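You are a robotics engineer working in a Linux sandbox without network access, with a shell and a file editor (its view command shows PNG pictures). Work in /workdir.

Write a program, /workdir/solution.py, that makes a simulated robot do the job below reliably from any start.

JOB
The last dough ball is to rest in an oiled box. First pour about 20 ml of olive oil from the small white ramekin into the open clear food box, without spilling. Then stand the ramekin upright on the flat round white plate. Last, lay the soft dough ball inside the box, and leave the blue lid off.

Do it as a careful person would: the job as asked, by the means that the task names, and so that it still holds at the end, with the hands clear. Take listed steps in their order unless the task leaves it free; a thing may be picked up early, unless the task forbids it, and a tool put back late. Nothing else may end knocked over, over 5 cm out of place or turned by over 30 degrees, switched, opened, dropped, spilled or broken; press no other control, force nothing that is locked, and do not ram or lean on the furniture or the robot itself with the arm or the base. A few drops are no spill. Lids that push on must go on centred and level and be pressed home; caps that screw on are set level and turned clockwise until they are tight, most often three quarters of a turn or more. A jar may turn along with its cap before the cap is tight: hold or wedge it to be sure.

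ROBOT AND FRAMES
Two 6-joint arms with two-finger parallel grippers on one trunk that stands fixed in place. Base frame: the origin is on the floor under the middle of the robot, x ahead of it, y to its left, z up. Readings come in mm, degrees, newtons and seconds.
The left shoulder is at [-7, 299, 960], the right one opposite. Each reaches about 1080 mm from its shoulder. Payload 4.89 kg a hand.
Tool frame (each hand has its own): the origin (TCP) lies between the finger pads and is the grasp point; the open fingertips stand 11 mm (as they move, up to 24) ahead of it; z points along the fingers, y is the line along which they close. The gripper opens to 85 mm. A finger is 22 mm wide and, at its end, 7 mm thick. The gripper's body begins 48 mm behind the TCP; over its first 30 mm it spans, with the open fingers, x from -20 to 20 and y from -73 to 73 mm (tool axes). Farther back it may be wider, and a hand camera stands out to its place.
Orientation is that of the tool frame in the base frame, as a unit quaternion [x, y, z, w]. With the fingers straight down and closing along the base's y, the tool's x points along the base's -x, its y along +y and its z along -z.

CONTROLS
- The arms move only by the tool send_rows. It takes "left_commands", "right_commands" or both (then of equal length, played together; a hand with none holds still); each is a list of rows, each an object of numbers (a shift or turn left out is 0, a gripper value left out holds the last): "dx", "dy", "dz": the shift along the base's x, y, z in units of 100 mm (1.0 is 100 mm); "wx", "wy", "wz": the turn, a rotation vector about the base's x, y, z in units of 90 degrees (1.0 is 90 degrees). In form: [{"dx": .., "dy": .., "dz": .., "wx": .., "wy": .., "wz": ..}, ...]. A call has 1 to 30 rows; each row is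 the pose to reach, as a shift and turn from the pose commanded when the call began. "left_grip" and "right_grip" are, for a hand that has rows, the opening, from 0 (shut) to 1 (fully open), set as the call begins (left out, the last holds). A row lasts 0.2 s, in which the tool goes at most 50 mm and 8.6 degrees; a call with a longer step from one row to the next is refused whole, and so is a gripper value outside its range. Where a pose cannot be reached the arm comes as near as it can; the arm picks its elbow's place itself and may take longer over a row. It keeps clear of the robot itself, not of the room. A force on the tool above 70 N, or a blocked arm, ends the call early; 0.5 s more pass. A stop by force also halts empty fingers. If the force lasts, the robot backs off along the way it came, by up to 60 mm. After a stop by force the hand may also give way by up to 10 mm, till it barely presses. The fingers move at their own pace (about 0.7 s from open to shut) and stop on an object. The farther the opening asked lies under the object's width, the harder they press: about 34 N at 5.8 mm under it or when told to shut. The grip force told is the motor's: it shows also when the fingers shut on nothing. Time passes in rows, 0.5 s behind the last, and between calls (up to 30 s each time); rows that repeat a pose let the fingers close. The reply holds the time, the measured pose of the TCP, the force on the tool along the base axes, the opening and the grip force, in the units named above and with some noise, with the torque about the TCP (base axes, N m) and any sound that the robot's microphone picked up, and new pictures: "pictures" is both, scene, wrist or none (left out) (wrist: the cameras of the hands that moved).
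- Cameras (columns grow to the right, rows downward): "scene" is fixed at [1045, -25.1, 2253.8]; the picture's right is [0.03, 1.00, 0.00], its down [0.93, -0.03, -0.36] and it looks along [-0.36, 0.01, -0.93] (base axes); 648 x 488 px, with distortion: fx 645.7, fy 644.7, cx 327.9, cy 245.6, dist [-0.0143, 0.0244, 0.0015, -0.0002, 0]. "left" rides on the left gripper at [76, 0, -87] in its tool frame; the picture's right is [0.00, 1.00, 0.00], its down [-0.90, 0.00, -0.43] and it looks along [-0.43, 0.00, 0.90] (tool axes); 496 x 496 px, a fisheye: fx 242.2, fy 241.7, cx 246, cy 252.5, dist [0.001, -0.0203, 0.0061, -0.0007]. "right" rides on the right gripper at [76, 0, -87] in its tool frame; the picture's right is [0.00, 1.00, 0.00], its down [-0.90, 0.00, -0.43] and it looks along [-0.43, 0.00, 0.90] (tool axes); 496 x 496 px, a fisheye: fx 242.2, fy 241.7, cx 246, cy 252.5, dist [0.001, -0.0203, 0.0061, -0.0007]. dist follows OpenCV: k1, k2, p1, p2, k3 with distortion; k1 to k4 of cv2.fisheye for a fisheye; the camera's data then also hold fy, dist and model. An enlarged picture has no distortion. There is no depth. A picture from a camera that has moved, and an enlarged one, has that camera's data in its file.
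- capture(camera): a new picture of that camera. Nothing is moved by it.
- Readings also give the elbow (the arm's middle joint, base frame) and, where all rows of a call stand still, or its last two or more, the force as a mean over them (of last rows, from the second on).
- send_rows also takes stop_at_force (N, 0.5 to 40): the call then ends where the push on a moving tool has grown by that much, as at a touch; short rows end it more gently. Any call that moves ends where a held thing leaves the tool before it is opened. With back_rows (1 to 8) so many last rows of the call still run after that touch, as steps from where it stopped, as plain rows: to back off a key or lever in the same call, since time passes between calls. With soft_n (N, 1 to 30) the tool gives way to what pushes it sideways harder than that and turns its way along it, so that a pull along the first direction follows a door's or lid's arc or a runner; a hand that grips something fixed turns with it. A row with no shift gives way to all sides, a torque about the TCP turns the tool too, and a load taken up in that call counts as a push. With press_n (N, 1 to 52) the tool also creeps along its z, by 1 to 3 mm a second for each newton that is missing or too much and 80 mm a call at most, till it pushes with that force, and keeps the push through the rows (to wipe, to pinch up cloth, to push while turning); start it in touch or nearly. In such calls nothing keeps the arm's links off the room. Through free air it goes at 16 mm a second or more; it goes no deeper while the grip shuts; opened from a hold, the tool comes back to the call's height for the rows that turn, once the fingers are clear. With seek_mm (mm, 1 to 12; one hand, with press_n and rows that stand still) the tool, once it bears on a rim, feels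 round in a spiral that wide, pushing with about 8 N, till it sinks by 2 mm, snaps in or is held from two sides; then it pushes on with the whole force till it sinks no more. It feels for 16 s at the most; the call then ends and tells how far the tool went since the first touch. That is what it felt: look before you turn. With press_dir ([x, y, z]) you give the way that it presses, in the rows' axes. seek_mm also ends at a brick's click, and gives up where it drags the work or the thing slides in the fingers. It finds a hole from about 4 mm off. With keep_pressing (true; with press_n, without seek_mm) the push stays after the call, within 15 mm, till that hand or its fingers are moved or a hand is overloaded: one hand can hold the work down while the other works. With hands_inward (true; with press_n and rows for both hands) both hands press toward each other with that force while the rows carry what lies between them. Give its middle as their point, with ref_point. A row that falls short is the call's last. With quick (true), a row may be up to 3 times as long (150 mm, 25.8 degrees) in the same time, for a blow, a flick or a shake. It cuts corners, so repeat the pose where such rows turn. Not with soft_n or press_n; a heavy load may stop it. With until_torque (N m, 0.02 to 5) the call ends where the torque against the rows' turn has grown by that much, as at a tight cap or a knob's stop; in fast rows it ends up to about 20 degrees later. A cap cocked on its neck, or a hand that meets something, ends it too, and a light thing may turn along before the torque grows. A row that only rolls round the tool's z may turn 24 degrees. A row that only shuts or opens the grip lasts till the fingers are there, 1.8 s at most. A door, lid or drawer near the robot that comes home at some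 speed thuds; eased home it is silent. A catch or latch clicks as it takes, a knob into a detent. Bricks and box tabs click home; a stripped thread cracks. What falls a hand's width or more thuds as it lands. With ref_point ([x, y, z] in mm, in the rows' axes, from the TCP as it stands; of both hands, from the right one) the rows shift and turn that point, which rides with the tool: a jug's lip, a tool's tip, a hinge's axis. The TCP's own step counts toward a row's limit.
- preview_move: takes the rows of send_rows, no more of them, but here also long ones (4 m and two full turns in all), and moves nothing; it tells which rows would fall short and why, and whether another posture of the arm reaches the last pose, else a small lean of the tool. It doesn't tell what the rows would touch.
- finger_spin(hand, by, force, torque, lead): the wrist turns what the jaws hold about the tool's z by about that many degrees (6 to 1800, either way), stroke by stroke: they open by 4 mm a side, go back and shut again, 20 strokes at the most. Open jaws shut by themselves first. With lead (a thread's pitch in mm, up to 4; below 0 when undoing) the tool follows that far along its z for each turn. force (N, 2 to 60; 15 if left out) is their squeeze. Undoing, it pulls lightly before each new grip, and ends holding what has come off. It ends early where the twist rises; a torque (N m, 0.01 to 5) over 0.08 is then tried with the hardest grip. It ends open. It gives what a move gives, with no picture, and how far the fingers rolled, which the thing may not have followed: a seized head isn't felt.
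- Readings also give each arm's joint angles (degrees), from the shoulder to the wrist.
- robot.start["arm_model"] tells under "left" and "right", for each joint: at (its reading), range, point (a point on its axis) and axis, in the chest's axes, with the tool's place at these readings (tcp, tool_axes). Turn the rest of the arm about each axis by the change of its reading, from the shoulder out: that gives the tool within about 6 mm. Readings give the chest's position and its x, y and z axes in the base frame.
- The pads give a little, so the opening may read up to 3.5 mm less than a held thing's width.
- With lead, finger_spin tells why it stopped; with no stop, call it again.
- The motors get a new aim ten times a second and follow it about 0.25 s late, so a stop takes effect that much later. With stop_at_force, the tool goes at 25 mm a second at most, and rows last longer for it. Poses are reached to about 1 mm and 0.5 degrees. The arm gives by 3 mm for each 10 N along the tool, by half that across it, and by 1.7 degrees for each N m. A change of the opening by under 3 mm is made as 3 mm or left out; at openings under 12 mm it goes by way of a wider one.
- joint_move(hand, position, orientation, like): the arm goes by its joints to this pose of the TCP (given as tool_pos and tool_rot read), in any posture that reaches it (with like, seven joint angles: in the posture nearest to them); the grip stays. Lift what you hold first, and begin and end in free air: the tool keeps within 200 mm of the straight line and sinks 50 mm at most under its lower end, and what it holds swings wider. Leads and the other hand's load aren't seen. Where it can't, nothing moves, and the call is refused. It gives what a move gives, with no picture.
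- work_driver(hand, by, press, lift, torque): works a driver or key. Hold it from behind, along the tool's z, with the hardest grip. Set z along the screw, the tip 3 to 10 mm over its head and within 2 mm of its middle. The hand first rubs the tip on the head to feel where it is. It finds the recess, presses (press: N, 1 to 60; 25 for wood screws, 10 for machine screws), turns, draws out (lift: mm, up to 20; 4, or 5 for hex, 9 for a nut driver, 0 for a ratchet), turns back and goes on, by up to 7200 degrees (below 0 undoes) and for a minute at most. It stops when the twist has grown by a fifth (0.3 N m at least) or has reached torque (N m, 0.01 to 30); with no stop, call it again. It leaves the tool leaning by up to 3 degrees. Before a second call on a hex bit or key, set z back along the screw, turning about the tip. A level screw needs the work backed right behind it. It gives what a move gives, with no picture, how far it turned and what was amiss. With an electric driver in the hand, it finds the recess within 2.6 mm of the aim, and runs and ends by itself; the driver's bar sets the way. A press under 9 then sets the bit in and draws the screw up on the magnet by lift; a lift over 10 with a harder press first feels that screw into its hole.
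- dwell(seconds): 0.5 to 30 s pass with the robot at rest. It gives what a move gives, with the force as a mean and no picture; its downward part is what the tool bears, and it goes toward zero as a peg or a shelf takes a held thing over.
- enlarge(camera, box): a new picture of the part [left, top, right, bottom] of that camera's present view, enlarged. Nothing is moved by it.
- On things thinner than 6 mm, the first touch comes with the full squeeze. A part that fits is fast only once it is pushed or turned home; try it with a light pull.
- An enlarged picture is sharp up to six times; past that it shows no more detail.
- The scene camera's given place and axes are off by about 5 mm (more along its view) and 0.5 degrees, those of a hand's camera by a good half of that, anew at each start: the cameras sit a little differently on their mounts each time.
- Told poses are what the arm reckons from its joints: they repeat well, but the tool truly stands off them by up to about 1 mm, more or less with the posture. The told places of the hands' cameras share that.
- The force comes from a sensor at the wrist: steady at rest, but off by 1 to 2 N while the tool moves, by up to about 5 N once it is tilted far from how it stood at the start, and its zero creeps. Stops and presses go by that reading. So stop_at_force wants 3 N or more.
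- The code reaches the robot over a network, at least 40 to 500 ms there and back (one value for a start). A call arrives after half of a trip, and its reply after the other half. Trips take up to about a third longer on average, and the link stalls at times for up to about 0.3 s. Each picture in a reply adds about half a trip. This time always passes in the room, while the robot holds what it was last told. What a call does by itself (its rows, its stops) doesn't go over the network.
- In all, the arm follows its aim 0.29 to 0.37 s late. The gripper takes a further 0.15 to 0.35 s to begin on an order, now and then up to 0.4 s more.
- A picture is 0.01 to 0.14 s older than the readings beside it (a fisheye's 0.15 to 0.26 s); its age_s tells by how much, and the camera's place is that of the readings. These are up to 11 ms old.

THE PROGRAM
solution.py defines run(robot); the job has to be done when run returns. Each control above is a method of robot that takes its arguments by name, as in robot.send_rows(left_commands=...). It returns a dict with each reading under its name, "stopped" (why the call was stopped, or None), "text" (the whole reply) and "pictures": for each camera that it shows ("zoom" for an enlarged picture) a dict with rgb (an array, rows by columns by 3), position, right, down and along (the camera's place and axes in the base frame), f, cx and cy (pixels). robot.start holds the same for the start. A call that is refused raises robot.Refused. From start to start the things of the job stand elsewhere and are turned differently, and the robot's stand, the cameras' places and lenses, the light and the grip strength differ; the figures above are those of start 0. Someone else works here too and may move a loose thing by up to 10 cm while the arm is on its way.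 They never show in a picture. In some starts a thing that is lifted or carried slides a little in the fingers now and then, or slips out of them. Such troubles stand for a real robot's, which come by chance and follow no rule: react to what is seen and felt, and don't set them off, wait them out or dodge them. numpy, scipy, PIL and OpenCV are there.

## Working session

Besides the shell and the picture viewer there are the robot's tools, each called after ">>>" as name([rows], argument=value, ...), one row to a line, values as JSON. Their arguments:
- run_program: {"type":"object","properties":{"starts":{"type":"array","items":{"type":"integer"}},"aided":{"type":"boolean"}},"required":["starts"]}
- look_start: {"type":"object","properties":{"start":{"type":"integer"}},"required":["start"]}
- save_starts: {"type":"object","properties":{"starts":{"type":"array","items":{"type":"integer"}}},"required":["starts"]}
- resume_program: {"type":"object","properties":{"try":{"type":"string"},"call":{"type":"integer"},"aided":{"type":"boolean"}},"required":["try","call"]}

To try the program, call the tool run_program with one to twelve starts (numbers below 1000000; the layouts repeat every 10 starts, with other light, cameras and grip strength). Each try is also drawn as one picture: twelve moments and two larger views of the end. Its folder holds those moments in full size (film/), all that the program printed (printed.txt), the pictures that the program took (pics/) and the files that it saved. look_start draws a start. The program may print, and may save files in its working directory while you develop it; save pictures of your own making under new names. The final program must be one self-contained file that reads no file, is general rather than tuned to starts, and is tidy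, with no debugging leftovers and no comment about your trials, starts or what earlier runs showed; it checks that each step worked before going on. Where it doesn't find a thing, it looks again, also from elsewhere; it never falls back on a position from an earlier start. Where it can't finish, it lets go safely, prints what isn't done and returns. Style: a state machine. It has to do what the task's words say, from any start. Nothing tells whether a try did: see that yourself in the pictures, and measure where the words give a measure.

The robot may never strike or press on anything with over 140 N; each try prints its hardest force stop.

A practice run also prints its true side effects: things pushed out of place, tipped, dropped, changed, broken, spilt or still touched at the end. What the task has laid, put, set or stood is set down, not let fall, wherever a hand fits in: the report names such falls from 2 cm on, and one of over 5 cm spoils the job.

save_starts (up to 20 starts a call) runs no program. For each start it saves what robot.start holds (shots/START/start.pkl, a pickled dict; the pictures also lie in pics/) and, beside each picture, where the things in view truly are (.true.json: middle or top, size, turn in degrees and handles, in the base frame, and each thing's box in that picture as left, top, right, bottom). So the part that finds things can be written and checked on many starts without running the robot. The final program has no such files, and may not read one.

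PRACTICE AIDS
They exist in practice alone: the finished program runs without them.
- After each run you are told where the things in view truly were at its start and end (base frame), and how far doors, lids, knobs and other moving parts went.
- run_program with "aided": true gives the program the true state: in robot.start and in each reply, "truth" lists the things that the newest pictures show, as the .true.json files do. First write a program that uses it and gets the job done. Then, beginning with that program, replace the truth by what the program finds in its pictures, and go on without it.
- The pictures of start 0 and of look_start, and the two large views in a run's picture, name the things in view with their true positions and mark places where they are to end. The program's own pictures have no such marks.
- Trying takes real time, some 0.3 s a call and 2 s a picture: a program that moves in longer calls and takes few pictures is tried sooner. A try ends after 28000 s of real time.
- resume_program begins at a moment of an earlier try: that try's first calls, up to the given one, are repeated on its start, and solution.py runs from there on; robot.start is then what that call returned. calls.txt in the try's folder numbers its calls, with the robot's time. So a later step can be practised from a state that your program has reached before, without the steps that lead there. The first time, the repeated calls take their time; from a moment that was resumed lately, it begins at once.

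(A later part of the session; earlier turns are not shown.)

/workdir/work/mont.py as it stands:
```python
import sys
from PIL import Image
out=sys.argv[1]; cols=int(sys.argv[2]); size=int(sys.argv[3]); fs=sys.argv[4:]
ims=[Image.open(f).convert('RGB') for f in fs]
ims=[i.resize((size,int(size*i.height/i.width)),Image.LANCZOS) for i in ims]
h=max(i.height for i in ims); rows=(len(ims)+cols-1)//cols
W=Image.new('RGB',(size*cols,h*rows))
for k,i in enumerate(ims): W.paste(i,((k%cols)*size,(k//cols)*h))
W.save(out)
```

```bash
cd /workdir/runs; tail -22 015_start32/log.txt; for d in 015_start3*; do grep "spot food box" $d/log.txt | awk '{printf "%s:%s ", $5, $NF}'; echo; done; cd /workdir; python3 work/mont.py work/m0.png 4 400 $(for n in 30 32 33 36; do ls runs/015_start$n/pics/*.png | tail -2; done)
```

```text
74 spot food box left [ 649.1 -131.2] 146.8 0.79
77 spot food box right [ 651.7 -131.2] 146.8 0.97
80 spot dough ball right [ 931.6 -232.1] 0.3 0.94
81   unreachable right [ 939.6 -231.5  934. ]
82 lean 8.0
84 spot dough ball right [ 932.7 -231.7] 0.4 0.95
87   off right [0.6 0.2 6.5] 
88 down [ 931.6 -231.6  934.8] 11.9
89   off right [0.6 0.3 5.7] 
90 shut [ 930.  -231.6  943.4] 10.9 9.2 20.4
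92 lift -2.5 8.4 18.5
94 up -2.2 8.4 18.3
95 spot food box left [ 649.5 -130.9] 146.0 0.88
97 spot food box left [ 630.2 -131.9] 56.0 0.46
98 spot food box scene [ 656.8 -127. ] 146.5 0.66
99 over -2.4 8.4 18.1
101 STOP stopped in row 18 (right hand): the force on the tool changed by as much as was asked; the commanded pose now lies on the row's line, as far along as 
102 touch [ 648.8 -130.9  958.1] -0.2
104 open 0.2
106 rise -0.2
108 away -0.3
112 spot food box right [ 652.  -131.5] 146.9 0.96
scene:0.84 right:0.91 right:0.77 right:0.76 right:0.62 scene:0.49 right:0.61 right:0.47 right:0.66 right:0.67 left:0.77 right:0.90 left:0.86 left:0.49 scene:0.76 right:0.90 
scene:0.65 right:0.94 right:0.84 right:0.82 right:0.65 right:0.57 right:0.60 left:0.86 right:0.95 left:0.87 left:0.58 right:0.93 
scene:0.80 right:0.97 right:0.77 right:0.77 right:0.49 scene:0.42 right:0.48 right:0.62 right:0.59 left:0.79 right:0.97 left:0.88 left:0.46 scene:0.66 right:0.96 
scene:0.79 right:0.82 right:0.71 right:0.76 right:0.59 right:0.56 left:0.88 right:0.83 left:0.90 left:0.60 right:0.83 
scene:0.86 right:0.96 right:0.79 right:0.80 right:0.61 right:0.55 scene:0.48 right:0.53 right:0.63 left:0.79 right:0.97 left:0.82 left:0.60 right:0.96 
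scene:0.77 right:0.96 right:0.81 right:0.83 right:0.64 right:0.59 left:0.84 right:0.96 left:0.88 left:0.56 right:0.95 
scene:0.86 right:0.93 right:0.69 right:0.69 right:0.64 right:0.56 right:0.55 left:0.80 right:0.92 left:0.86 left:0.54 right:0.87 
scene:0.88 right:0.96 right:0.81 right:0.82 right:0.57 right:0.57 left:0.89 right:0.96 left:0.95 left:0.71 right:0.74 
scene:0.87 right:0.95 right:0.79 right:0.84 right:0.55 right:0.60 left:0.88 right:0.94 left:0.92 left:0.54 right:0.93 
scene:0.76 right:0.92 right:0.79 right:0.82 right:0.66 right:0.45 scene:0.52 left:0.80 right:0.93 left:0.94 left:0.54 right:0.90 
```

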